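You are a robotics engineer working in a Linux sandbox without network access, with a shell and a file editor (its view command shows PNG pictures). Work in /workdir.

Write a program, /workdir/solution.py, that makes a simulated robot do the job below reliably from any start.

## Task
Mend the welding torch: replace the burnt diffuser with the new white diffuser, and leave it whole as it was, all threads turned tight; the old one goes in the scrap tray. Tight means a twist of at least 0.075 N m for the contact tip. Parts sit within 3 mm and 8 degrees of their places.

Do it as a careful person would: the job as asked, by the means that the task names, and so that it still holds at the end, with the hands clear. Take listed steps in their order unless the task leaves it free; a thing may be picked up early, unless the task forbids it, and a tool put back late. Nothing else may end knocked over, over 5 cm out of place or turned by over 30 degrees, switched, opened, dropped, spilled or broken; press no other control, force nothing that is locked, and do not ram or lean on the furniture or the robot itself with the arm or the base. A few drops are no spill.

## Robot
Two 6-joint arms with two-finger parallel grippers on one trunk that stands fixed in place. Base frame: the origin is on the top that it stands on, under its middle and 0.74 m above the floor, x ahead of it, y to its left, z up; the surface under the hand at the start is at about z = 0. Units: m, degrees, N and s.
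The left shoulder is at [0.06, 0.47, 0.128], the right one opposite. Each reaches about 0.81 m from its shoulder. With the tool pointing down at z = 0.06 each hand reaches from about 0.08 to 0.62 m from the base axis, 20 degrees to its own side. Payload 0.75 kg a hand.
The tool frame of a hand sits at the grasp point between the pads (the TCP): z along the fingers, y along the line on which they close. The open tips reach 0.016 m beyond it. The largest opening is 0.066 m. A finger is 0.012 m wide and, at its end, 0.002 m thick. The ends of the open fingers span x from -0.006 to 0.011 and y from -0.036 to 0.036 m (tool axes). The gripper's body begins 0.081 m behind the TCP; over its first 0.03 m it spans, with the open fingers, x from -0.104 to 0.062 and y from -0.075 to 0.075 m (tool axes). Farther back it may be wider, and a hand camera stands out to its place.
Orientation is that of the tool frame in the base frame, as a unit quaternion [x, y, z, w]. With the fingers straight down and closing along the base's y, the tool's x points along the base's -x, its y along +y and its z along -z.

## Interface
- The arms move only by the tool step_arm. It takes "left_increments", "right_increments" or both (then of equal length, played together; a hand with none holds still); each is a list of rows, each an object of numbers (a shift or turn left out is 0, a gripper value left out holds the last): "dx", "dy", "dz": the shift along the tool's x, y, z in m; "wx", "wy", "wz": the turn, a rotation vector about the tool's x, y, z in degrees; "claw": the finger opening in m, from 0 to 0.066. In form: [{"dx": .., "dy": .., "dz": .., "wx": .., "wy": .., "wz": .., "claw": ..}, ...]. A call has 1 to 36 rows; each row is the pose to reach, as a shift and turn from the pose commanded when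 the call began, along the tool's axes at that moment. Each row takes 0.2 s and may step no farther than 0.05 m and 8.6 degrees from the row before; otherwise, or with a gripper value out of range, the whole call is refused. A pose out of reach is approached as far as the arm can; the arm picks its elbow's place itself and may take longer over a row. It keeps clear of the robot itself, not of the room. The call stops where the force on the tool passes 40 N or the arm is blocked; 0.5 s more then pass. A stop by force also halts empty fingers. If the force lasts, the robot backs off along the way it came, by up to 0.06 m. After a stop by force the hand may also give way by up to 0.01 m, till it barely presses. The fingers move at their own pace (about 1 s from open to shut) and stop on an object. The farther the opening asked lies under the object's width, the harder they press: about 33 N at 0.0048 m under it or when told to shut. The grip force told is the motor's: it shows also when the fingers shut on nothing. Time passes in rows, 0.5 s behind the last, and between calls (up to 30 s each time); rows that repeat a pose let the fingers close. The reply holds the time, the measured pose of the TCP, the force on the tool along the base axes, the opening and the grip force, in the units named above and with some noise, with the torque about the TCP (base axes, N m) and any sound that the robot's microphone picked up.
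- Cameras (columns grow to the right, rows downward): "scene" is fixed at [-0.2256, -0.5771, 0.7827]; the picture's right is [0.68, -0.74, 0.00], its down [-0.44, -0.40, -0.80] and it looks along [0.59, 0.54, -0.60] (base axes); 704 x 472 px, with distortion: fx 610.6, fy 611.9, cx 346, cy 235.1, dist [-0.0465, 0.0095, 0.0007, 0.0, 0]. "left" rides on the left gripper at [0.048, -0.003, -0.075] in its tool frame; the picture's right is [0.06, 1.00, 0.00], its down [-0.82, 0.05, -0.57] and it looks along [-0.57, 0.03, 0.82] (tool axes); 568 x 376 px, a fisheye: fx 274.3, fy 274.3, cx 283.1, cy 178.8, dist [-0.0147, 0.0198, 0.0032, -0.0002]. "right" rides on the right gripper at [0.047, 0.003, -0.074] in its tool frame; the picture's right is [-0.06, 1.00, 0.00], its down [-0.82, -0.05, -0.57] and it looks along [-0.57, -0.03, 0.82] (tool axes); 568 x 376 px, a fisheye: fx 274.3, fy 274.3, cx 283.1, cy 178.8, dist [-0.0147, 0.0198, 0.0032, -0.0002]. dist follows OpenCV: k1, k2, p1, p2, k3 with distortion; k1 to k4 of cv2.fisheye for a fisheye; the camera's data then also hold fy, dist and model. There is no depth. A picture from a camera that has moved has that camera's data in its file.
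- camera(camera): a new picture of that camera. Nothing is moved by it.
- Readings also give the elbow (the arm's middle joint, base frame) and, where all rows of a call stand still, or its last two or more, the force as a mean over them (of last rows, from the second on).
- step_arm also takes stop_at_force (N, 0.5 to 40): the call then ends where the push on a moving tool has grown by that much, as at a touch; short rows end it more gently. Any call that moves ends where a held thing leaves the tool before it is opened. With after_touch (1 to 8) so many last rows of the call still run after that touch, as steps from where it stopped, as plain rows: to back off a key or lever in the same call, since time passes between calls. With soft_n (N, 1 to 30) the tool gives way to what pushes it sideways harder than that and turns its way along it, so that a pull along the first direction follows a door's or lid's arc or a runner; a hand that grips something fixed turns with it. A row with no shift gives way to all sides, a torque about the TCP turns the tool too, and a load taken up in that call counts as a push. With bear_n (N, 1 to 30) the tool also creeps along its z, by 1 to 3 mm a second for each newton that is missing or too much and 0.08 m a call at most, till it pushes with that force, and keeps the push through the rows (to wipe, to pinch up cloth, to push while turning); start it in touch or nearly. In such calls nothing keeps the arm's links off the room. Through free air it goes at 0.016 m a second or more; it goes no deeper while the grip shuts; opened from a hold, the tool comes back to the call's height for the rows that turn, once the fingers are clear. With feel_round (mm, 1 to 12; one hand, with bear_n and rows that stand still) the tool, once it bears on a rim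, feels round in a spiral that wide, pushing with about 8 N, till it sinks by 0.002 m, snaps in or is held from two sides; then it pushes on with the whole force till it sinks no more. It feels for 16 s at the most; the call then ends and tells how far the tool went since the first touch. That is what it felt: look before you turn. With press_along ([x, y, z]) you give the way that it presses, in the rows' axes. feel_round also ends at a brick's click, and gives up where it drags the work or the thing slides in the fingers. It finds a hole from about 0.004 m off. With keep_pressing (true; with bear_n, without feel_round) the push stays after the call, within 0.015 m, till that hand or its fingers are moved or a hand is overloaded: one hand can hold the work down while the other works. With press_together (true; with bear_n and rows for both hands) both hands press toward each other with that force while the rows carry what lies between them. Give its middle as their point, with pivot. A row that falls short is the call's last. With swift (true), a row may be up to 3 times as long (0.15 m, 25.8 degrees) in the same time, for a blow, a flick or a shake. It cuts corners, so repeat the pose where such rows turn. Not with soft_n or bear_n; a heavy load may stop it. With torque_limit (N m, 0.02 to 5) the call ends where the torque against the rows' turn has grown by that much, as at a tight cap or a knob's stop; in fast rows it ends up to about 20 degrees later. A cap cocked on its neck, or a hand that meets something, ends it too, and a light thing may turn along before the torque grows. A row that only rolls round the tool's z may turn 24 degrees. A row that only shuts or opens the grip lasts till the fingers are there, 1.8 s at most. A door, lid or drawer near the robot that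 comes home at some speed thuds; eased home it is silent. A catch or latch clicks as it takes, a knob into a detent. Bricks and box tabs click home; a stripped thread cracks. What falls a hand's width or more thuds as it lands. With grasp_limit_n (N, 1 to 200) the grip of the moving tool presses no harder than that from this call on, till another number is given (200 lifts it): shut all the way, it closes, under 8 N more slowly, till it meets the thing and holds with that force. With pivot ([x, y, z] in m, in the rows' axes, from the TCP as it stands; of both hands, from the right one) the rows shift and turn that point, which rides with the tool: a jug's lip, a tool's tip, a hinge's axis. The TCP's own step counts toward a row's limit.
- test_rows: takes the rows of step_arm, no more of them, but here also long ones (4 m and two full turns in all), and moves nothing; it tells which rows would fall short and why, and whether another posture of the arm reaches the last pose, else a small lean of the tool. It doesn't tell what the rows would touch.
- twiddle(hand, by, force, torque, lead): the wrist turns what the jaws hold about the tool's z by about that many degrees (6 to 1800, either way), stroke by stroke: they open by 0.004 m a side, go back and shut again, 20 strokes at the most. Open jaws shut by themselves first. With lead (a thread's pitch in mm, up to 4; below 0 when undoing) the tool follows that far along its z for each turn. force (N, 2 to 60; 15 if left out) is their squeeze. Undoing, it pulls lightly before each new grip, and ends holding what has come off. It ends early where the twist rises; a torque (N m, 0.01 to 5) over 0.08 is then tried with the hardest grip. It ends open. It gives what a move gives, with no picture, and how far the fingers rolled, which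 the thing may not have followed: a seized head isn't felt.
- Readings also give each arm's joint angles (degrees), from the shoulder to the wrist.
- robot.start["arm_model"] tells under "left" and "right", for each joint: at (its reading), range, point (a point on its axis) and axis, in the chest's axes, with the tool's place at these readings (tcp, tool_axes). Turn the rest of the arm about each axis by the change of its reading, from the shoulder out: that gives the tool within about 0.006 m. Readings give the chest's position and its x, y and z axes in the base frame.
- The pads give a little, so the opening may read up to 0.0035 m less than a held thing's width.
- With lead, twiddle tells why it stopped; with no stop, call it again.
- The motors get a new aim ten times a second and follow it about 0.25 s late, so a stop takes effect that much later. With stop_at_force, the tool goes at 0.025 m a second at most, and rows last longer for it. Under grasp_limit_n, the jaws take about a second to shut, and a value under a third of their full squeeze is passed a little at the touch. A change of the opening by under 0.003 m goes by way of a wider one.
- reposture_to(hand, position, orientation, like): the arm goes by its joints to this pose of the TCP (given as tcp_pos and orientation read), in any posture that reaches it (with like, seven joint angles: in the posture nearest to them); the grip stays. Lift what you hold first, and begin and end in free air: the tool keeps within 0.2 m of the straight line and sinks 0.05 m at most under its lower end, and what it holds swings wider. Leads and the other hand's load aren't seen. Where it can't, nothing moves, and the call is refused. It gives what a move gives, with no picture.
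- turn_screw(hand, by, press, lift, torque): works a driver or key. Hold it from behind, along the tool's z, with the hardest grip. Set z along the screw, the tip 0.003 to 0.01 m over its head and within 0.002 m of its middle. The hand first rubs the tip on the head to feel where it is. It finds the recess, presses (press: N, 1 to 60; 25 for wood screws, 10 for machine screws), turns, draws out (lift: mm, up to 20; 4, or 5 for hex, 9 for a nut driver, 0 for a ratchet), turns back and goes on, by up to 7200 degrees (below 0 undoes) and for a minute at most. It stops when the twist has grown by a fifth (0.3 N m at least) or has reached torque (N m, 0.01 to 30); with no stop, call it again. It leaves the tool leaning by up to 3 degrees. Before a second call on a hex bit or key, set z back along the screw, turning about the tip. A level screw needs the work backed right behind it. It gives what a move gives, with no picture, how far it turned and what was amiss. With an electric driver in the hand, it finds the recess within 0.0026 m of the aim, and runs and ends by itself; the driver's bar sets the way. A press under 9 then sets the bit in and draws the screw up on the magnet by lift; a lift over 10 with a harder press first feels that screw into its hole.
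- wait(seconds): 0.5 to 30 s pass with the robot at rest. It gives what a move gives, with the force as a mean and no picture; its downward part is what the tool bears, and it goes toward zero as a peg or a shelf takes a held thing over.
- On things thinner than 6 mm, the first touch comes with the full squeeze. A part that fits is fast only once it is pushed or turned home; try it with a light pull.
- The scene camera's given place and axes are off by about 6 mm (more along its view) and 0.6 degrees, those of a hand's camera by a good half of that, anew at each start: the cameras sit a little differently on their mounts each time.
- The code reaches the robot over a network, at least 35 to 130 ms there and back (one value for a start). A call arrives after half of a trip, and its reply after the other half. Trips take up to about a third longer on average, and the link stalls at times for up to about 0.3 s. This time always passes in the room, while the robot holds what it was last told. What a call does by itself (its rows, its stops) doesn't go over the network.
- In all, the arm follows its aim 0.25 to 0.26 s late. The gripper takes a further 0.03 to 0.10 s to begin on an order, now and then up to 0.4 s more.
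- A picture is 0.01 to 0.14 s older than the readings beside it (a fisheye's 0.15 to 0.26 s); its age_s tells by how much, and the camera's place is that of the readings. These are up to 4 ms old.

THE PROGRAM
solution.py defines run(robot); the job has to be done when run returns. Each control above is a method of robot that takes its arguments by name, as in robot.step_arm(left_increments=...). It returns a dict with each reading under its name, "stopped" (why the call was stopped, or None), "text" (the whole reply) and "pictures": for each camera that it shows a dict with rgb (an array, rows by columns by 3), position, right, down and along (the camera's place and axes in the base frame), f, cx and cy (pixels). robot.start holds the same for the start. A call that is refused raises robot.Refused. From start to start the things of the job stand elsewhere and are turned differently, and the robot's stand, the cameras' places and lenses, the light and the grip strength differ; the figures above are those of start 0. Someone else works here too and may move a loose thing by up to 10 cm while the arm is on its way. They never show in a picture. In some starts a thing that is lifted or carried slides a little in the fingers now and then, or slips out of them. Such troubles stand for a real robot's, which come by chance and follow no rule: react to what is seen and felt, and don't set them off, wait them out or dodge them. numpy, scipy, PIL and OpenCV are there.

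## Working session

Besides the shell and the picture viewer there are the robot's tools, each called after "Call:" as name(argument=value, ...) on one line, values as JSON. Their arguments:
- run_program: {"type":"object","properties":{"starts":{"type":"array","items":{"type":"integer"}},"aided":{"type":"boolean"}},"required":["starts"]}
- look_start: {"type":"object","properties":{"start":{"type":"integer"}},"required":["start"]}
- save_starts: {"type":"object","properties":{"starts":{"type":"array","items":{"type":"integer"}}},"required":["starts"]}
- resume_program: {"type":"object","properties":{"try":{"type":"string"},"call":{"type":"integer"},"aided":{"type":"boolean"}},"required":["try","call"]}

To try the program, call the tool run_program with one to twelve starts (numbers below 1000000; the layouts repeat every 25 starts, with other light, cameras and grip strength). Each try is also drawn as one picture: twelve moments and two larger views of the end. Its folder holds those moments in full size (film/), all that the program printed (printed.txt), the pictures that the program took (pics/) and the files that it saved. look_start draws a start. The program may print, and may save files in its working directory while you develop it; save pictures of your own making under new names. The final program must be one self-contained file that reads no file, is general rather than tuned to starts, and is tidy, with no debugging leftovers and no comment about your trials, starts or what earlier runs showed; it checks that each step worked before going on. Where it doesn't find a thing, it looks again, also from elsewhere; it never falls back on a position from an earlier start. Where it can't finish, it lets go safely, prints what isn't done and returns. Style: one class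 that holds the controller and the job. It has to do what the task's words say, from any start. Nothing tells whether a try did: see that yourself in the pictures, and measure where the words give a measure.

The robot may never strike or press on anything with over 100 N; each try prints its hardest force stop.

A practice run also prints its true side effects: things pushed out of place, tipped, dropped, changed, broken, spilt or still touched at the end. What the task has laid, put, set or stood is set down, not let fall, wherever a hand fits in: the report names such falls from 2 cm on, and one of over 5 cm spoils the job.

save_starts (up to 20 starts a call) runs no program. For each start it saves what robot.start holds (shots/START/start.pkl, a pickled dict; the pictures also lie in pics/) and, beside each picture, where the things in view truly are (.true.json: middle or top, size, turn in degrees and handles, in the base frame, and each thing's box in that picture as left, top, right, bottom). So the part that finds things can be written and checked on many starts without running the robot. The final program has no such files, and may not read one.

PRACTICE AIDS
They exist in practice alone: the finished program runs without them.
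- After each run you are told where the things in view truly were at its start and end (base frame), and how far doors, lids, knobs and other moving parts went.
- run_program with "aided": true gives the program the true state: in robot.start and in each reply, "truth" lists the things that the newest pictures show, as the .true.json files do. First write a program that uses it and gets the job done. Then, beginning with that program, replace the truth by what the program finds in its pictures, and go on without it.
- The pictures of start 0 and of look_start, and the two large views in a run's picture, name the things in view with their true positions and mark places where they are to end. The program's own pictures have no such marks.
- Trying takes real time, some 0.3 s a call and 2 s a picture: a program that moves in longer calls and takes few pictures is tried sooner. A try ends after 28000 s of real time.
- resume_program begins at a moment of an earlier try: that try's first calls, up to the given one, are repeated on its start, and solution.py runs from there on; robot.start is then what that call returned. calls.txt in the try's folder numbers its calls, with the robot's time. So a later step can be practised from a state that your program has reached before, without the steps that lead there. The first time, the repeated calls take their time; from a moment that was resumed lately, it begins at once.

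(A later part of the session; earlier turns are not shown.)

Call:
run_program(starts=[20,1,21,13], aided=true)

```text
start 20: the program ran to its end; ended at 263 s after 217 calls; force stops 0; side effects: torch tip is still touched; picture: runs/011_start20/film.png
truly, at the start (base frame, m): white diffuser middle [0.344, 0.162, 0.012], turned -3.0 degrees; contact tip middle [0.31, 0.05, 0.163], turned -90.0 degrees; gas nozzle middle [0.31, 0.05, 0.145], turned -90.0 degrees; torch scrap top [0.26, -0.19, 0.004], turned -90.0 degrees; torch leaflet middle [0.522, 0.129, 0.133], turned -96.0 degrees; scrap tray middle [0.26, -0.19, 0.015], turned -90.0 degrees
truly, at the end (base frame, m): white diffuser middle [0.168, 0.08, 0.012], turned -24.0 degrees; contact tip middle [0.231, 0.512, 0.257], turned 94.0 degrees; gas nozzle middle [0.364, 0.155, 0.042], turned -75.0 degrees; burnt diffuser middle [0.249, -0.185, 0.016], turned -91.0 degrees; torch scrap top [0.26, -0.19, 0.004], turned -90.0 degrees; scrap tray middle [0.26, -0.19, 0.015], turned -90.0 degrees; torch leaflet middle [0.522, 0.129, 0.133], turned -96.0 degrees
solution.py", line 1146, in run
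    self.mend()
    ~~~~~~~~~^^
  File "solution.py", line 1134, in mend
    if not self.carry(NEW, SEATS[NEW], self.free_arms()):
           ~~~~~~~~~~^^^^^^^^^^^^^^^^^^^^^^^^^^^^^^^^^^^
  File "solution.py", line 1055, in carry
    self.pick(plan.arm, name, plan.grasp)
    ~~~~~~~~~^^^^^^^^^^^^^^^^^^^^^^^^^^^^
  File "solution.py", line 992, in pick
    access = self.reach_for(arm, name, grasp)
  File "solution.py", line 953, in reach_for
    raise RuntimeError("the %s is no longer where it was" % name)
RuntimeError: the new diffuser is no longer where it was

start 1: the program ran to its end; ended at 228 s after 177 calls; force stops 0; side effects: torch tip is still touched; picture: runs/011_start1/film.png
truly, at the start (base frame, m): white diffuser middle [0.253, 0.089, 0.012], turned -171.0 degrees; contact tip middle [0.31, 0.05, 0.163], turned -90.0 degrees; gas nozzle middle [0.31, 0.05, 0.145], turned -90.0 degrees; torch scrap top [0.26, -0.19, 0.004], turned -90.0 degrees; scrap tray middle [0.26, -0.19, 0.015], turned -90.0 degrees; torch leaflet middle [0.512, -0.027, 0.133], turned -105.0 degrees
truly, at the end (base frame, m): white diffuser middle [0.2, 0.131, 0.012], turned -172.0 degrees; contact tip middle [0.233, 0.496, 0.253], turned -150.0 degrees; gas nozzle middle [0.382, 0.209, 0.042], turned -60.0 degrees; burnt diffuser middle [0.266, -0.187, 0.016], turned -113.0 degrees; torch scrap top [0.26, -0.19, 0.004], turned -90.0 degrees; scrap tray middle [0.26, -0.19, 0.015], turned -90.0 degrees; torch leaflet middle [0.512, -0.027, 0.133], turned -105.0 degrees
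solution.py", line 1146, in run
    self.mend()
    ~~~~~~~~~^^
  File "solution.py", line 1134, in mend
    if not self.carry(NEW, SEATS[NEW], self.free_arms()):
           ~~~~~~~~~~^^^^^^^^^^^^^^^^^^^^^^^^^^^^^^^^^^^
  File "solution.py", line 1055, in carry
    self.pick(plan.arm, name, plan.grasp)
    ~~~~~~~~~^^^^^^^^^^^^^^^^^^^^^^^^^^^^
  File "solution.py", line 992, in pick
    access = self.reach_for(arm, name, grasp)
  File "solution.py", line 953, in reach_for
    raise RuntimeError("the %s is no longer where it was" % name)
RuntimeError: the new diffuser is no longer where it was

start 21: the program ran to its end; ended at 308 s after 265 calls; force stops 0; side effects: torch diffuser is still touched; torch tip is still touched; picture: runs/011_start21/film.png
truly, at the start (base frame, m): white diffuser middle [0.273, 0.214, 0.026], turned 166.0 degrees; contact tip middle [0.31, 0.1, 0.163], turned -90.0 degrees; gas nozzle middle [0.31, 0.1, 0.145], turned -90.0 degrees; torch scrap top [0.26, -0.14, 0.004], turned -90.0 degrees; torch leaflet middle [0.484, 0.173, 0.133], turned -88.0 degrees
truly, at the end (base frame, m): white diffuser middle [0.31, 0.101, 0.148], turned 21.0 degrees; contact tip middle [0.224, 0.491, 0.254], turned -151.0 degrees; gas nozzle middle [0.403, -0.111, 0.042], turned -119.0 degrees; burnt diffuser middle [0.261, -0.138, 0.016], turned -103.0 degrees; torch scrap top [0.26, -0.14, 0.004], turned -90.0 degrees; torch leaflet middle [0.484, 0.173, 0.133], turned -88.0 degrees; scrap tray middle [0.26, -0.14, 0.015], turned -90.0 degrees
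ine 1146, in run
    self.mend()
    ~~~~~~~~~^^
  File "solution.py", line 1134, in mend
    if not self.carry(NEW, SEATS[NEW], self.free_arms()):
           ~~~~~~~~~~^^^^^^^^^^^^^^^^^^^^^^^^^^^^^^^^^^^
  File "solution.py", line 1056, in carry
    self.put(plan.arm, goal)
    ~~~~~~~~^^^^^^^^^^^^^^^^
  File "solution.py", line 1045, in put
    self.let_go(arm, arm.part, self.insert(arm, goal))
                               ~~~~~~~~~~~^^^^^^^^^^^
  File "solution.py", line 1032, in insert
    raise RuntimeError("the %s doesn't go home" % name)
RuntimeError: the new diffuser doesn't go home

start 13: the program ran to its end; ended at 352 s after 334 calls; force stops 0; side effects: torch tip is still touched; picture: runs/011_start13/film.png
truly, at the start (base frame, m): white diffuser middle [0.349, 0.047, 0.012], turned -129.0 degrees; contact tip middle [0.26, 0.0, 0.163], turned -90.0 degrees; gas nozzle middle [0.26, 0.0, 0.145], turned -90.0 degrees; torch scrap top [0.21, -0.24, 0.004], turned -90.0 degrees; scrap tray middle [0.21, -0.24, 0.015], turned -90.0 degrees; torch leaflet middle [0.506, 0.097, 0.133], turned -90.0 degrees
truly, at the end (base frame, m): white diffuser middle [0.26, -0.001, 0.137], turned -93.0 degrees; contact tip middle [0.26, 0.0, 0.168], turned 149.0 degrees; gas nozzle middle [0.14, -0.025, 0.042], turned -75.0 degrees; burnt diffuser middle [0.209, -0.239, 0.016], turned -135.0 degrees; torch scrap top [0.21, -0.24, 0.004], turned -90.0 degrees; torch leaflet middle [0.506, 0.097, 0.133], turned -90.0 degrees; scrap tray middle [0.21, -0.24, 0.015], turned -90.0 degrees
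Traceback (most recent call last):
  File "solution.py", line 1231, in run
    dev.go_on() if dev.places else dev.run()
                                   ~~~~~~~^^
  File "solution.py", line 1146, in run
    self.mend()
    ~~~~~~~~~^^
  File "solution.py", line 1138, in mend
    self.screw_in(self.turner)
    ~~~~~~~~~~~~~^^^^^^^^^^^^^
  File "solution.py", line 1106, in screw_in
    raise SystemExit
SystemExit
```

```bash
cd /workdir && pkill -f mock.py; cut -c1-200 runs/011_start13/debug.txt | head -330
```

```text
[0 0s] calibrate left 83 84 [-0.03  0.    0.25] [-4.4 -2.8  0.5]
[0 0s] calibrate right 84 84 [-0.25 -0.03  0.1 ] [ 3.7  2.8 -0.5]
[2 2s] travel left 0 0 0.85 [ -9. -33. 114.  -0.  99.  -9.]
[3 3s] travel right 0 0 0.85 [ -9. -33. 114.  -0.  99. -10.]
[4 7s] travel left 0 0 0.85 [ 63.  19.  42.   0. 118.  63.]
[7 12s] LOOK 0 left False tcp [250.2  94.5 333.1] err [0. 0. 0. 0. 0. 0.]
[7 12s]       TRUE new diffuser [89. 47. 12.] tilt 0 yaw -129.0 | mine-true None
[7 12s]       TRUE tip [  0.   0. 163.] tilt 0 yaw -90.0 | mine-true None
[7 12s]       TRUE nozzle [  0.   0. 145.] tilt 0 yaw -90.0 | mine-true None
[7 12s] search base [(0.49, [252.0, -9.0]), (0.38, [248.0, -85.0]), (0.38, [248.0, -87.0]), (0.38, [246.0, -85.0]), (0.18, [278.0, -7.0])]
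[7 12s] refine left 275 302 [-2.56 -0.46  3.22] [-6.6 -7.3 -3.6]
[7 12s] refine left 276 302 [0.02 0.02 0.03] [-0.2 -0.   0.1]
[7 12s] travel left 0 0 0.85 [ 68.  24.  46.   3. 109.  71.]
[10 15s] refine left 402 426 [-0.01  0.05  0.1 ] [-0.6 -0.   0.3]
[10 15s] LOOK 1 left True tcp [-32.7  35.2 276.9] err [ 2.5  0.1 -0.4 -3.4  0.8 -2. ]
[10 15s]       TRUE new diffuser [89. 47. 12.] tilt 0 yaw -129.0 | mine-true None
[10 15s] search leaflet [(0.74, [152.0, 109.0]), (0.74, [152.0, 17.0]), (0.64, [148.0, -107.0]), (0.6, [157.0, 170.0]), (0.48, [206.0, 341.0])]
[10 15s] spotted leaflet 0.74 [152.2 108.8   0. ] [0. 0. 1.]
[10 15s] search tray [(0.5, [-46.0, -250.0]), (0.5, [-48.0, -245.0]), (0.51, [-48.0, -256.0]), (0.43, [-39.0, -282.0]), (0.43, [-42.0, -227.0])]
[10 15s] locate tray 68 71 [0.  0.  0.7] [  3.1 -16.3   0. ]
[10 15s] locate tray 31 54 [-0.   0.   0.5] [12.2 -6.  -0. ]
[10 15s] spotted tray 0.89 [ -50.7 -240.     0. ] [-0.  0.  1.]
[10 15s] search new diffuser [(0.53, [92.0, 47.0]), (0.37, [-76.0, 245.0]), (0.35, [-76.0, 202.0]), (0.38, [-77.0, 260.0]), (0.25, [81.0, 188.0])]
[10 15s] locate new diffuser 46 50 [ 0. -0.  0.] [-2.7  0.2 -0. ]
[10 15s] locate new diffuser 21 48 [-0. -0. -0.] [-2.1 -0.1  0. ]
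[10 15s] locate new diffuser 25 46 [-0. -0. -0.] [1.9 4.5 0. ]
[10 15s] locate new diffuser 20 50 [ 0. -0. -0.] [-2.9  2.3  0. ]
[10 15s] search new diffuser [(0.53, [98.0, 59.0]), (0.24, [88.0, 200.0]), (0.23, [85.0, -70.0]), (0.29, [76.0, -47.0]), (0.3, [-77.0, 138.0])]
[10 15s] locate new diffuser 17 41 [ 0. -0. -8.] [ 0.2 -3.  -0. ]
[10 15s] locate new diffuser 16 40 [ 0.  -0.  -7.2] [ 2.9 -1.8 -0. ]
[10 15s] locate new diffuser 0 1 [0. 0. 0.] [0. 0. 0.]
[10 15s] locate new diffuser 0 10 [ 0. -0.  8.] [2.1 5.4 0.2]
[10 15s] spotted new diffuser 0.84 [89.5 46.9 -0. ] [-0. -0.  1.]
[10 15s] travel left 0 0 0.85 [  60.   34.   30.    3.  115. -117.]
[13 24s] refine left 385 388 [-0.27  0.36  0.02] [-0.3 -3.  -1.6]
[13 24s] LOOK 2 left True tcp [ 39.9  40.2 269.7] err [ 2.1  0.1 -0.3 -3.1  0.5 -2.1]
[13 24s] travel left 0 0 0.85 [-12. -33. 114.   3.  99.  -7.]
[14 30s] travel right 0 0 0.85 [73. 16. 55. -2. 89. 74.]
[17 35s] refine right 295 304 [ 0.6  -3.5   0.68] [-10.1   1.2  -5.3]
[17 35s] LOOK 3 right True tcp [-50.5  -7.  309.1] err [-1.7 -0.3  0.3  0.7  2.5  1. ]
[17 35s] search base [(0.52, [0.0, -3.0]), (0.31, [14.0, -76.0]), (0.39, [-14.0, 5.0]), (0.52, [-3.0, 0.0]), (0.31, [14.0, -75.0])]
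[17 35s] refine right 265 302 [ 0.1  -0.03  0.14] [-0.1 -0.9 -1.1]
[17 35s] refine right 267 298 [-0.04 -0.11  0.02] [ 1.4 -0.3  0.5]
[17 35s] travel right 0 0 0.85 [75. 22. 53. -3. 93. 73.]
[20 39s] refine right 397 426 [-0.23 -0.29  0.16] [ 0.7 -0.3  1.4]
[20 39s] LOOK 4 right True tcp [-54.1  -0.4 268.4] err [-5.2 -1.9  2.4  1.5  1.9 -1.9]
[20 39s] MARK surveyed call 20 cpu 5
[20 39s] MARK nozzle call 20 cpu 6
[20 39s] carry nozzle right 0 0.02 [-121.  -24.    0.]
[20 39s] travel right 0 0 0.85 [ 68.  39.  26.  -2. 112.   7.]
[23 43s] refine right 197 199 [-0.17 -0.53 -0.08] [ 1.  -3.4  1.2]
[23 43s] LOOK 5 right True tcp [ -0.2   1.9 242.3] err [-5.1 -1.7  1.7  1.2  2.1 -1.8]
[23 43s]    settle [0.41 0.07 0.06] [ 0.71 -1.05  8.68]
[24 44s]    settle [-0.67  0.38  0.19] [ 0.15  0.86 -1.83]
[25 45s]    feed [12.  21.8 76.   0. ] [-1.2 -2. ] [3.6, 11.6, 3.7]
[26 46s]    feed [12.  22.3 53.7  0. ] [0.  0.7] [5.4, 13.6, 4.4]
[27 46s]    feed [12.  12.7 40.9  0. ] [2.1 2.3] [5.3, 13.4, 3.9]
[28 47s]    feed [12.  10.1 30.8  0. ] [-0.5  0.6] [4.6, 7.2, 3.2]
[29 48s]    feed [12.  12.1 18.7  0. ] [-0.2  0.5] [3.0, 6.1, 3.0]
[30 49s]    feed [12.  16.2  2.5  0. ] [0.1 0.9] [4.3, 8.8, 1.9]
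[31 50s]    feed [2.5 0.3 2.1 2. ] [ 0.4 -0.2] [3.0, 5.1, 1.1]
[32 50s]    feed [ 2.1  2.2 -0.1  0.8] [ 0.1 -1.3] [3.6, 7.6, 2.9]
[34 51s] refine right 261 299 [-0.06  0.14 -0.24] [0.3 1.1 1.2]
[34 51s] LOOK 6 right True tcp [  0.9   3.4 153.3] err [-5.  -1.4  1.   1.1  2.5 -2. ]
[34 51s]    settle [-0.34 -0.01  0.06] [-0.4  -2.56  1.66]
[35 52s]    settle [ 0.38  0.13 -0.25] [-0.6  -0.05  5.02]
[36 53s]    settle [ 0.63 -0.09 -0.06] [0.26 0.91 4.88]
[37 54s]    settle [-0.38  0.39 -0.01] [ 0.12  0.07 -1.49]
[38 55s] grip nozzle 0.0262
[39 56s]    feed [10.   3.5 92.5  4.8] [1.  1.2] [-2.6, -5.3, -16.9]
[40 56s]   TEXT step_arm None ['heard: pop']
[40 56s]    feed [10.  12.9 79.6  0. ] [1.1 1.2] [-2.5, -3.6, -5.8]
[41 57s]    feed [10.  11.6 68.   0. ] [0.1 0.1] [-2.5, -4.8, -5.3]
[42 58s]    feed [10.   8.2 59.7  0. ] [-0.3 -0.8] [-0.9, -3.2, -5.7]
[43 59s]    feed [10.  13.9 45.8  0. ] [0.2 0.9] [-4.9, -12.0, -6.9]
[44 60s]    feed [10.   9.6 36.3  0. ] [0.4 0.8] [-4.5, -12.4, -6.7]
[45 60s]    feed [10.   8.8 27.5  0. ] [0.1 1. ] [-5.3, -12.7, -7.2]
[46 61s]    feed [10.   8.7 18.8  0. ] [-0.9 -0.7] [-6.2, -14.0, -6.6]
[47 62s]    feed [10.  10.3  8.5  0. ] [0.4 1.6] [-4.8, -13.0, -6.6]
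[48 63s]    feed [8.5 8.4 0.1 0. ] [1.2 2.1] [-4.5, -11.4, -6.6]
[48 63s] travel right 1 0 0.85 [81. 20. 85. -1. 73.  5.]
[51 66s] locate nozzle 99 129 [ 0.1 -2.2 -0. ] [ 0.6 -0.  -0.2]
[51 66s] refine right 230 245 [ 0.16 -0.13  0.08] [-1.1 -2.5 -4.1]
[51 66s] LOOK 7 right True tcp [-121.3  -30.9  104.3] err [-4.7 -1.8  1.9  1.1  2.1 -1.5]
[51 66s]       TRUE nozzle [-120.  -32.   93.] tilt 1 yaw -75.0 | mine-true (array([-1.5,  0.1,  0.4]), 1.2)
[51 66s]    settle [-1.09  0.45  0.28] [-0.01  7.08  8.63]
[52 68s]    settle [-0.    0.19 -0.07] [0.49 1.69 2.16]
[53 68s]    settle [ 0.34  0.08 -0.15] [ 0.31  1.1  -0.33]
[54 69s]    feed [12.  10.6 43.7  0. ] [-1.1 -1.7] [0.3, 0.8, 1.9]
[55 70s]    feed [12.  13.9 29.8  0. ] [0.1 2.1] [0.2, 1.2, 1.2]
[56 71s]    feed [12.  12.4 17.5  0. ] [-0.2  0.5] [-0.3, 1.2, 0.4]
[57 72s]    feed [12.  12.2  5.3  0. ] [-0.1  0.5] [0.6, 0.7, 1.3]
[58 72s]    feed [5.3 4.8 0.5 0. ] [ 1.1 -0.1] [-0.4, 1.5, 0.9]
[59 73s]    feed [3.  3.2 8.4 0. ] [ 0.1 -0.7] [0.5, 0.0, 1.5]
[60 74s]    feed [3.  2.  6.4 0. ] [-0.3 -0.3] [-0.1, -2.4, 3.4]
[61 74s]    feed [ 3.  -0.   6.4  3.1] [-0.2 -0.2] [-0.7, -3.7, 7.3]
[64 77s]    feed [15.   9.4 50.6  0.9] [-0.  -0.1] [-0.6, 0.4, -3.9]
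[65 78s]    feed [15.  15.7 34.9  0. ] [0.2 1. ] [0.2, 0.5, -4.6]
[66 79s]    feed [15.  15.6 19.3  0. ] [ 0.4 -0.4] [0.7, 0.2, -3.4]
[67 79s]    feed [15.  16.3  3.   0. ] [-0.1  1.1] [-0.1, -0.8, -4.3]
[68 80s]    feed [3.  2.9 0.1 0. ] [0.4 0.2] [-0.6, -2.8, -3.7]
[68 80s] MARK unscrew call 68 cpu 7
[68 80s] travel right 0 1 0.83 [ 68.  35.  40.  -1. 102.   7.]
[71 84s] refine right 170 194 [-0.08  0.03  0.05] [0.8 0.8 1.8]
[71 84s] LOOK 8 right True tcp [  1.7  -0.2 219.1] err [-4.6 -1.7  2.   1.1  1.8 -1.4]
[71 84s]    settle [-0.31  0.3   0.1 ] [-1.78  0.17 -2.06]
[72 84s]    settle [ 0.67 -0.66  0.02] [-0.32  0.18  4.33]
[73 85s]    settle [ 0.59 -0.7  -0.01] [0.31 0.76 0.54]
[74 86s]    feed [12.  19.8 24.7  0. ] [ 0.1 -0. ] [5.9, 13.3, 3.7]
[75 87s]    feed [12.  10.9 13.7  0. ] [0.9 1. ] [5.4, 12.2, 3.4]
[76 88s]    feed [12.  11.   2.8  0. ] [0.5 0.5] [3.5, 9.9, 3.2]
[77 89s]    feed [2.8 1.1 1.7 1.2] [-0.9 -0.2] [3.6, 8.2, 2.2]
[78 89s]    feed [1.7 1.7 0.  0.3] [-0.2 -0.4] [3.2, 6.6, 2.3]
[80 90s] refine right 192 224 [-0.06  0.07 -0.03] [-0.   0.5  0.7]
[80 90s] LOOK 9 right True tcp [  0.4   1.1 171.7] err [-4.6 -1.6  1.8  1.2  1.9 -1.4]
[80 90s]    settle [-0.6  -0.22 -0.01] [-0.4  -1.21  0.31]
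[81 92s]    settle [-0.07 -0.49 -0.01] [0.42 0.44 4.22]
[82 92s]    settle [-0.16 -0.23 -0.05] [-0.06  0.13  4.79]
[83 93s]    settle [-0.13 -0.11 -0.1 ] [0.14 0.28 2.19]
[84 94s]    settle [-0.14 -0.11 -0.1 ] [ 0.24  0.53 -1.52]
[85 95s] grip tip 0.014
[87 98s]    feed [ 3. -0.  5.  3.] [0. 0.] [-3.7, -5.4, -5.0]
[88 98s]    feed [3. 0. 5. 6.] [0.1 0. ] [-4.5, -11.5, -14.0]
[91 102s]    settle [-0.5   0.05 -0.67] [ 0.24 -0.88 -4.97]
[92 102s]    settle [-0.44 -0.01  0.33] [ 0.13 -1.01  0.35]
[93 103s]    settle [-0.05  0.09  0.37] [-0.39  0.66 -0.7 ]
[94 104s] grip tip 0.014
[96 107s]    feed [3.  0.1 4.9 2.9] [-0.  0.] [1.3, 5.5, 0.2]
[97 108s]    feed [ 3.  -0.1  5.   6. ] [0. 0.] [4.4, 9.8, 5.9]
[100 111s]    settle [-0.08  0.31 -0.79] [ 0.13  1.69 -4.19]
[101 112s]    settle [-0.84  0.41  0.34] [-0.7  -0.98 -1.71]
[102 113s]    settle [-0.24  0.15  0.05] [0.12 1.06 0.51]
[103 114s]    settle [-0.35  0.19  0.06] [-0.09  0.67  0.52]
[104 114s] grip tip 0.014
[106 117s]    feed [3.  0.1 4.9 2.9] [ 0.  -0.1] [0.7, 0.8, 3.5]
[107 118s]    feed [3.  0.  4.9 5.9] [ 0.  -0.1] [-2.0, -3.9, -3.6]
[110 122s]    settle [-0.98  0.39 -0.63] [-0.03 -1.78  1.01]
[111 122s]    settle [-0.74  0.29  0.15] [ 0.14 -0.41  0.81]
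[112 123s] grip tip 0.014
[114 126s]    feed [3. 0. 5. 3.] [-0. -0.] [-1.6, -3.6, -8.9]
[115 127s]    feed [ 3. -0.  5.  6.] [-0. -0.] [-3.6, -9.4, -17.3]
[118 130s]    settle [-0.43  0.12 -0.  ] [0.15 0.86 0.36]
[119 131s] grip tip 0.014
[121 134s]    feed [3.  0.1 4.9 2.9] [ 0.1 -0. ] [-4.7, -9.4, -15.1]
[122 134s]    feed [3.  0.1 4.8 5.7] [ 0.1 -0.1] [-3.9, -9.6, -17.1]
[125 138s]    settle [-0.33  0.06 -0.05] [-0.15  1.17  0.47]
[126 139s]    settle [-0.67  0.25  0.3 ] [-0.61 -0.17 -0.39]
[127 140s] grip tip 0.014
[129 142s]    feed [3.  0.1 4.9 2.9] [ 0.1 -0. ] [-3.8, -8.3, -5.5]
[130 143s]    feed [ 3.  -0.   4.9  5.9] [0.1 0. ] [1.6, 4.4, 5.8]
[133 146s]    settle [-0.84  0.18 -0.24] [ 0.48 -0.02  0.35]
[134 147s] grip tip 0.014
[136 150s]    feed [ 3. -0.  5.  3.] [ 0. -0.] [1.4, 4.8, 6.4]
[137 151s]    feed [3.  0.1 4.9 5.9] [-0. -0.] [-2.4, -3.5, -6.5]
[140 154s]    settle [-1.07  0.21  0.11] [ 0.01 -0.32 -2.48]
[141 155s]    settle [-1.31  0.33  0.23] [-0.46 -1.16 -3.77]
[142 156s]    settle [-0.68  0.14  0.21] [0.24 0.53 1.93]
[143 157s] grip tip 0.014
[145 159s]    feed [3.  0.1 4.9 2.9] [-0.  0.] [-1.2, 0.6, -4.0]
[146 160s]    feed [3.  0.  4.9 5.8] [0. 0.] [0.1, 0.0, -4.5]
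[149 164s]    settle [-0.65  0.02 -0.79] [0.7  1.03 3.86]
[150 165s]    settle [-0.12 -0.12  0.34] [ 0.16  1.   -0.07]
[151 166s]    settle [ 0.07 -0.41 -0.12] [-0.8  -1.08  0.29]
[152 166s]    settle [ 0.08 -0.42 -0.11] [-0.91 -1.19  0.46]
[153 167s]    settle [ 0.77 -0.73  0.21] [0.13 1.25 0.66]
[154 168s]    settle [ 0.21 -0.49  0.09] [-0.48 -0.76  0.66]
[155 169s] grip tip 0.014
[157 171s]    feed [3. 0. 5. 3.] [0.  0.1] [-6.3, -12.3, -10.1]
[158 172s]    feed [3.  0.1 4.9 5.9] [-0. -0.] [-5.4, -13.4, -11.9]
[161 176s]    settle [ 0.49 -0.86 -0.93] [ 0.15 -0.98  4.87]
[162 176s]    settle [ 0.82 -0.86  0.79] [0.09 0.14 5.64]
[163 177s]    settle [ 0.11 -0.44 -0.13] [-0.4  -0.71  1.91]
[164 178s] grip tip 0.014
[166 181s]    feed [3. 0. 5. 3.] [-0.  0.] [-0.9, -1.4, -3.1]
[167 181s]    feed [3. 0. 5. 6.] [-0. -0.] [-0.3, 1.5, -1.3]
[170 185s]    settle [-0.35 -0.13 -0.66] [-0.87 -1.42 -1.77]
[171 186s]    settle [-0.31 -0.15  0.54] [-0.77 -1.31 -2.01]
[172 186s]    settle [-0.06 -0.29  0.36] [-0.4  -0.47 -0.95]
[173 187s] grip tip 0.014
[175 190s]    feed [3. 0. 5. 3.] [0.  0.1] [2.0, 4.3, -3.3]
[176 191s]    feed [3.  0.1 4.9 5.9] [0. 0.] [1.6, 6.7, -1.7]
[179 194s]    settle [ 0.06 -0.41 -0.62] [ 0.88  0.78 -1.4 ]
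[180 195s]    settle [-0.02 -0.35 -0.  ] [0.57 0.14 2.11]
[181 196s]    settle [-0.22 -0.18  0.  ] [ 0.12 -0.28  1.04]
[182 197s] grip tip 0.014
[184 199s]    feed [3.  0.1 4.9 2.9] [-0.3 -0.2] [2.0, 4.4, 1.6]
[185 200s]    feed [3.  0.2 4.7 5.6] [-0.2 -0.3] [2.3, 7.7, 3.7]
[188 204s]    settle [-0.19  0.11 -0.43] [ 0.01  0.86 -0.27]
[189 205s] grip tip 0.014
[191 208s]    feed [3. 0. 5. 3.] [0.  0.1] [1.5, 5.6, 1.2]
[192 208s]    feed [ 3. -0.  5.  6.] [0. 0.] [1.7, 10.2, 5.4]
[195 212s]    settle [-0.53  0.27 -0.53] [-0.77  1.25 -4.28]
[196 213s]    settle [-1.28  0.26  0.64] [-0.8  -1.66 -3.2 ]
[197 213s]    settle [-0.45 -0.08  0.44] [0.18 0.77 2.79]
[198 214s]    settle [-1.01  0.17 -0.6 ] [-0.13 -0.36 -5.55]
[199 215s]    settle [-0.91  0.1  -0.45] [-0.33 -0.72  2.05]
[200 216s]    settle [-0.79  0.06  0.31] [-0.76  0.4  -2.09]
[201 217s]    settle [-0.92  0.13 -0.05] [-1.08  0.02 -2.26]
[203 218s] grip tip 0.014
[205 221s]    feed [3.  0.1 4.9 2.9] [-0.   0.1] [-3.0, -8.1, -4.4]
[206 222s]    feed [3.  1.3 3.6 3.9] [0.3 0.1] [0.1, 1.7, 0.6]
[207 222s]    feed [3.  0.1 3.5 6.8] [0.3 0.1] [3.8, 6.3, 3.5]
[210 226s]    settle [-0.86 -0.57 -0.87] [2.12 0.1  1.08]
[211 227s]    settle [-0.65  0.01  0.58] [0.75 0.69 1.15]
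[212 228s]    settle [-1.28  0.31  0.2 ] [-0.28 -1.26 -3.97]
[213 228s]    settle [-1.36  0.45 -0.25] [-1.01 -1.58 -3.57]
[214 229s]    settle [-0.69  0.24 -0.07] [-0.47  0.42  1.75]
[215 230s] grip tip 0.014
[217 233s]    feed [3.  0.2 4.8 2.7] [ 0.1 -0. ] [-4.0, -8.6, -4.4]
[218 234s]    feed [3.  0.6 4.2 4.9] [ 0.2 -0.2] [-0.8, -0.3, -1.5]
[219 234s]    feed [3.  0.5 3.8 7.1] [ 0.2 -0.3] [1.4, 4.8, 1.5]
[222 238s]    settle [-0.26  0.17 -0.62] [1.15 1.83 3.15]
[223 238s]    settle [-0.11 -0.11  0.4 ] [ 0.13  0.53 -0.87]
[224 240s] grip tip 0.014
[226 242s]    feed [3.  3.9 1.1 0. ] [-0.  -0.1] [-3.7, -11.1, -5.0]
[227 243s]    feed [ 1.1  2.7 -1.6  0. ] [-0.2 -0.2] [-4.2, -10.9, -4.4]
[228 244s]    feed [10.  10.1  4.9  0. ] [-0.5 -0.2] [-4.7, -10.0, -5.8]
[229 244s]    feed [ 4.9  7.2 -2.3  0. ] [-0.3  0.7] [-4.7, -10.9, -5.7]
[229 244s] MARK old call 229 cpu 9
[229 244s] carry old diffuser left 42 1.1 [ -51. -240.    4.]
[229 244s] travel right 0 0 0.85 [ -5. -31. 112.  -1.  97.  -8.]
[230 250s] travel left 0 0 0.85 [ 74.   7. 100. -28.  39.  50.]
[233 257s] refine left 40 47 [ 0.13 -0.27 -0.04] [-0.6 -0.3 -2.4]
[233 257s] LOOK 10 left True tcp [ -6.4   4.2 184.3] err [ 2.3  0.   0.1 -3.1  0.2 -2.1]
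[233 257s]       TRUE tip [  -6. -487.  258.] tilt 1 yaw -148.0 | mine-true (array([-22.9,   5.4,  -7.6]), 0.7)
[233 257s]    settle [-0.01 -0.26  0.26] [ 3.74 -1.43  0.97]
[234 258s]    settle [ 0.18 -0.16 -0.56] [ 1.09  0.7  -0.44]
[235 259s]    feed [12. 12. 27.  0.] [-0.7  0.3] [0.6, -0.7, 3.3]
[236 259s]    feed [12.  13.4 13.6  0. ] [ 0.9 -0.3] [0.4, -1.1, 3.0]
[237 260s]    feed [12.  11.1  2.4  0. ] [1.1 0.8] [-0.8, -0.3, 2.5]
[238 261s]    feed [ 2.4  3.4 -1.   0. ] [-0.6 -0.6] [-0.8, -1.5, 3.1]
[240 262s] refine left 91 121 [-0.04  0.06  0.26] [-0.8 -1.2 -0.1]
[240 262s] LOOK 11 left True tcp [ -2.9   3.  144.3] err [ 2.1  0.1  0.1 -3.2  0.2 -2.3]
[240 262s]       TRUE tip [  -6. -487.  258.] tilt 1 yaw -148.0 | mine-true (array([-23.3,   5.3,  -7.8]), 0.7)
[240 262s]    settle [-0.03  0.6  -0.79] [ 0.09 -0.28  2.47]
[241 263s]    settle [-0.09  0.37 -1.57] [-1.07 -0.1  -0.78]
[242 264s]    settle [-0.29  0.14 -1.29] [ 0.03  0.25 -0.52]
[243 265s] grip old diffuser 0.0185
[244 266s]    feed [10.   7.4 31.1  0. ] [ 0.8 -0.4] [1.5, -1.1, -3.1]
[245 266s]    feed [10.   9.3 21.8  0. ] [0.8 0.5] [-0.4, -0.7, -4.7]
[246 267s]    feed [10.   9.1 12.8  0. ] [ 0.5 -0.2] [0.0, 0.2, -4.8]
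[247 268s]    feed [10.  11.   1.8  0. ] [0.7 0.3] [0.1, -1.4, -4.2]
[248 269s]    feed [ 1.8  2.8 -1.1  0. ] [-0.2  0.4] [-0.7, 1.6, -3.2]
[248 269s] travel left 0 1 0.85 [ 75.  60.  33.  15.  46. -16.]
[251 272s] locate old diffuser 45 56 [ 0.1 -0.1 -0. ] [-0.2  0.1 -0.2]
[251 272s] refine left 0 0 [0. 0. 0.] [0. 0. 0.]
[251 272s] LOOK 12 left False tcp [ -50.  -236.7   71.3] err [ 2.1  0.1  0.1 -3.2  0.2 -2.3]
[251 272s]       TRUE tip [  -6. -487.  258.] tilt 1 yaw -148.0 | mine-true (array([-23.6,   5.4,  -7.8]), 0.8)
[251 272s]       TRUE old diffuser [ -50. -239.   61.] tilt 0 yaw -135.0 | mine-true (array([ 0.2, -1.4,  0.7]), 0.7)
[251 272s]    settle [ 0.69  0.11 -0.07] [ -0.97   0.55 -12.23]
[252 273s]    settle [0.45 0.1  0.09] [ 0.39 -0.49  2.46]
[253 274s]    settle [ 0.37  0.15 -0.09] [-0.16 -0.5  -1.06]
[254 275s]    feed [12.   6.6 21.9  2.1] [-0.2  1.5] [-0.2, 3.5, 2.0]
[255 276s]    feed [12.  23.6 -1.7  0. ] [ 1.7 -2.9] [1.9, -7.9, 0.5]
[256 277s]    feed [3.  1.4 7.9 0.9] [-0.2 -0.4] [1.1, -3.0, 0.0]
[257 277s]    feed [3.  2.1 5.8 0.7] [-0.2  0.3] [3.8, -10.1, 5.2]
[258 278s]    feed [3.  0.  5.7 3.6] [-0.2  0.5] [3.0, -11.7, 5.4]
[261 281s]    feed [15.  -1.3 34.8 17. ] [ 1.2 -2.2] [2.8, -8.6, -3.0]
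[262 282s]    feed [15.  14.7 20.1  9.9] [ 0.3 -1.6] [5.5, -15.8, -2.4]
[263 282s]    feed [15.  14.2  6.   3.7] [-1.1 -0.5] [-0.7, 1.0, -4.1]
[264 283s]    feed [ 6.   7.1 -1.2  0. ] [ 0.3 -0. ] [-1.3, 6.7, -1.9]
[264 283s] MARK new call 264 cpu 11
[264 283s] carry new diffuser left 0 0.06 [  0.   0. 125.]
[264 283s] travel left 0 4 0.7 [ 55.  36.  70.   3.  74. -38.]
[267 289s] refine left 87 104 [ 0.12  0.26 -0.21] [ 2.4 -0.4 -1.7]
[267 289s] LOOK 13 left True tcp [94.2 44.7 54.3] err [ 1.9  0.   0.1 -3.3  0.3 -2.1]
[267 289s]       TRUE tip [  -7. -487.  258.] tilt 1 yaw -148.0 | mine-true (array([-23.2,   5.3,  -7.4]), 0.9)
[267 289s] search new diffuser [(0.54, [90.0, 47.0]), (0.51, [161.0, 49.0]), (0.53, [157.0, 53.0]), (0.42, [155.0, 89.0]), (0.36, [201.0, 51.0])]
[267 289s] locate new diffuser 66 83 [-0.  0. -0.] [0.5 1.9 0. ]
[267 289s] locate new diffuser 13 76 [-0. -0. -0.] [-3.6  0.5 -0. ]
[267 289s] locate new diffuser 8 73 [ 0.  0. -0.] [ 0.8 -4.   0. ]
[267 289s] locate new diffuser 20 79 [ 0. -0. -0.] [-0.5 -0.2 -0. ]
[267 289s] search new diffuser [(0.56, [101.0, 49.0]), (0.52, [160.0, 33.0]), (0.43, [158.0, 94.0]), (0.48, [161.0, 46.0]), (0.45, [154.0, 36.0])]
[267 289s] locate new diffuser 17 61 [ 0.  -0.  -5.8] [-4.1 -3.6  0. ]
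[267 289s] locate new diffuser 25 74 [-0.   0.   5.9] [ 0.8 -1.   0. ]
[267 289s] locate new diffuser 21 69 [ 0.  -0.  -2.3] [ 1.7 -2.1  0. ]
[267 289s] locate new diffuser 13 64 [-0.  -0.   9.8] [-1.6  1.3 -0. ]
[267 289s] spotted new diffuser 0.75 [90.7 48.5  0. ] [0. 0. 1.]
[267 289s]    settle [-0.2   0.17 -0.2 ] [-3.7   1.76  1.7 ]
[268 291s]    settle [-0.29 -0.27 -0.24] [-2.02  1.1   3.63]
[269 292s]    settle [-0.07 -0.84  0.27] [ 1.99 -1.64  5.64]
[270 292s]    settle [ 0.6  -0.21 -0.  ] [ 0.42 -0.56  0.97]
[271 293s]    feed [12.  11.1 21.4  0. ] [ 0.1 -1. ] [1.6, -1.5, 2.4]
[272 294s]    feed [12.  13.7  7.8  0. ] [-0.5  0.4] [1.0, -1.3, 1.7]
[273 295s]    feed [ 7.8 11.3 -3.6  0. ] [ 0.6 -0.8] [-4.4, 6.8, 0.7]
[273 295s]    settle [-0.76 -1.16 -0.02] [ 0.63 -0.81  3.58]
[274 296s]    settle [-0.59 -1.03 -0.02] [-0.57  0.88  1.16]
[275 296s]    settle [-0.65 -1.07 -0.04] [-0.79  0.89  0.39]
[276 297s]    settle [-1.36 -1.49 -0.  ] [ 0.59 -1.15  0.42]
[277 298s]    settle [-0.33 -0.76 -0.4 ] [ 0.46 -0.75  4.55]
[278 299s]    settle [ 0.1  -0.46 -0.11] [ 0.26 -0.87  2.98]
[279 299s]    settle [ 0.42 -0.25 -0.04] [ 0.19 -0.39 -0.38]
[280 300s] grip new diffuser 0.018
[281 301s]    feed [10.   8.4 31.6  0. ] [ 0.2 -0.7] [2.2, -4.1, -2.3]
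[282 302s]    feed [10.   8.7 22.9  0. ] [ 0.3 -0.6] [1.4, 0.6, -4.4]
[283 303s]    feed [10.   9.9 13.   0. ] [-0.1  0.1] [-0.5, 0.4, -3.7]
[284 303s]    feed [10.   9.4  3.6  0. ] [-0.4  0.3] [0.2, 0.7, -3.8]
[285 304s]    feed [ 3.6  6.3 -2.7  0. ] [-1.   1.2] [3.3, -5.6, -1.4]
[285 304s] travel left 1 1 0.8 [66. 32. 51.  3. 96.  9.]
[288 308s] locate new diffuser 41 65 [-0.  -0.6  0. ] [-0.4  0.2  0.8]
[288 308s] refine left 186 212 [-0.09 -0.17  0.26] [-2.6 -1.7 -0.2]
[288 308s] LOOK 14 left True tcp [ -2.7  -1.7 179.5] err [ 2.3  0.1 -0.  -3.3  0.3 -2.1]
[288 308s]       TRUE new diffuser [ -3.   0. 169.] tilt 1 yaw -94.0 | mine-true (array([-0.4, -0.2, -1.4]), 0.2)
[288 308s]       TRUE tip [  -7. -487.  259.] tilt 1 yaw -148.0 | mine-true (array([-23.2,   5.3,  -8. ]), 1.0)
[288 308s]    settle [-0.14  0.19  0.38] [3.31 0.15 7.88]
[289 309s]    settle [0.4  0.25 0.05] [ 0.38 -0.12  0.32]
[290 310s]    feed [8.7 7.9 0.8 0. ] [ 0.1 -0.7] [3.5, -8.9, 2.2]
[292 311s] locate new diffuser 41 65 [0.  0.2 0. ] [-0.1  0.   0.3]
[292 311s] refine left 189 213 [-0.06 -0.03  0.02] [ 0.1 -0.  -0. ]
[292 311s] LOOK 15 left True tcp [  0.6  -0.5 178.1] err [ 2.3  0.1 -0.1 -3.3  0.3 -2.1]
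[292 311s]       TRUE new diffuser [  0.   1. 168.] tilt 1 yaw -93.0 | mine-true (array([ 0.1, -0.2, -2.1]), 0.1)
[292 311s]       TRUE tip [  -7. -487.  259.] tilt 1 yaw -148.0 | mine-true (array([-23.2,   5.3,  -8. ]), 1.0)
[292 311s]    settle [-0.12 -0.05 -0.  ] [-0.06 -0.85 -0.42]
[293 312s]    settle [-0.13 -0.05 -0.01] [-0.16 -0.95 -0.42]
[294 313s]    settle [-0.03 -0.04 -0.04] [-0.19 -0.68 -0.52]
[295 314s]    settle [ 0.45 -0.03 -0.05] [-0.45  1.1  -0.66]
[296 314s]    settle [-0.06 -0.26 -0.04] [ 0.31 -0.48  3.53]
[297 315s]    settle [ 0.09 -0.2  -0.04] [0.08 0.02 3.84]
[298 316s]    settle [ 0.11 -0.19 -0.04] [0.07 0.03 3.65]
[300 317s]    feed [2.5 3.8 8.5 0. ] [-0.  -0.4] [3.3, -8.2, 2.8]
[301 318s]    feed [2.5 5.4 3.1 0. ] [-0.  -0.5] [4.7, -8.9, 2.6]
[302 319s]    feed [ 2.5  4.1 -1.   0. ] [-0.  -0.7] [3.1, -7.8, 2.8]
[303 320s]    feed [ 5.   7.4 11.1  0. ] [-0.1 -0.7] [4.1, -8.5, 3.9]
[304 320s]    feed [5.  4.9 6.2 0. ] [-0.1  0. ] [3.0, -6.9, 2.0]
[305 321s]    feed [5.  2.4 3.8 1.4] [-0.4  0.1] [2.0, -6.2, 2.1]
[306 322s]    feed [3.8 1.9 1.9 2.3] [-0.6  0.7] [4.1, -6.3, 8.9]
[307 323s]    feed [1.9 0.  1.8 4.1] [-0.6  0.7] [3.9, -7.8, 10.6]
[310 326s]    feed [15.  17.6 15.9  0. ] [-0.3  0.1] [-3.2, 8.6, -3.6]
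[311 326s]    feed [15.  12.5  3.4  0. ] [-0.2  0.4] [-2.3, 7.1, -4.1]
[312 327s]    feed [ 3.4  4.6 -1.2  0. ] [0.2 0. ] [-2.4, 7.2, -3.8]
```

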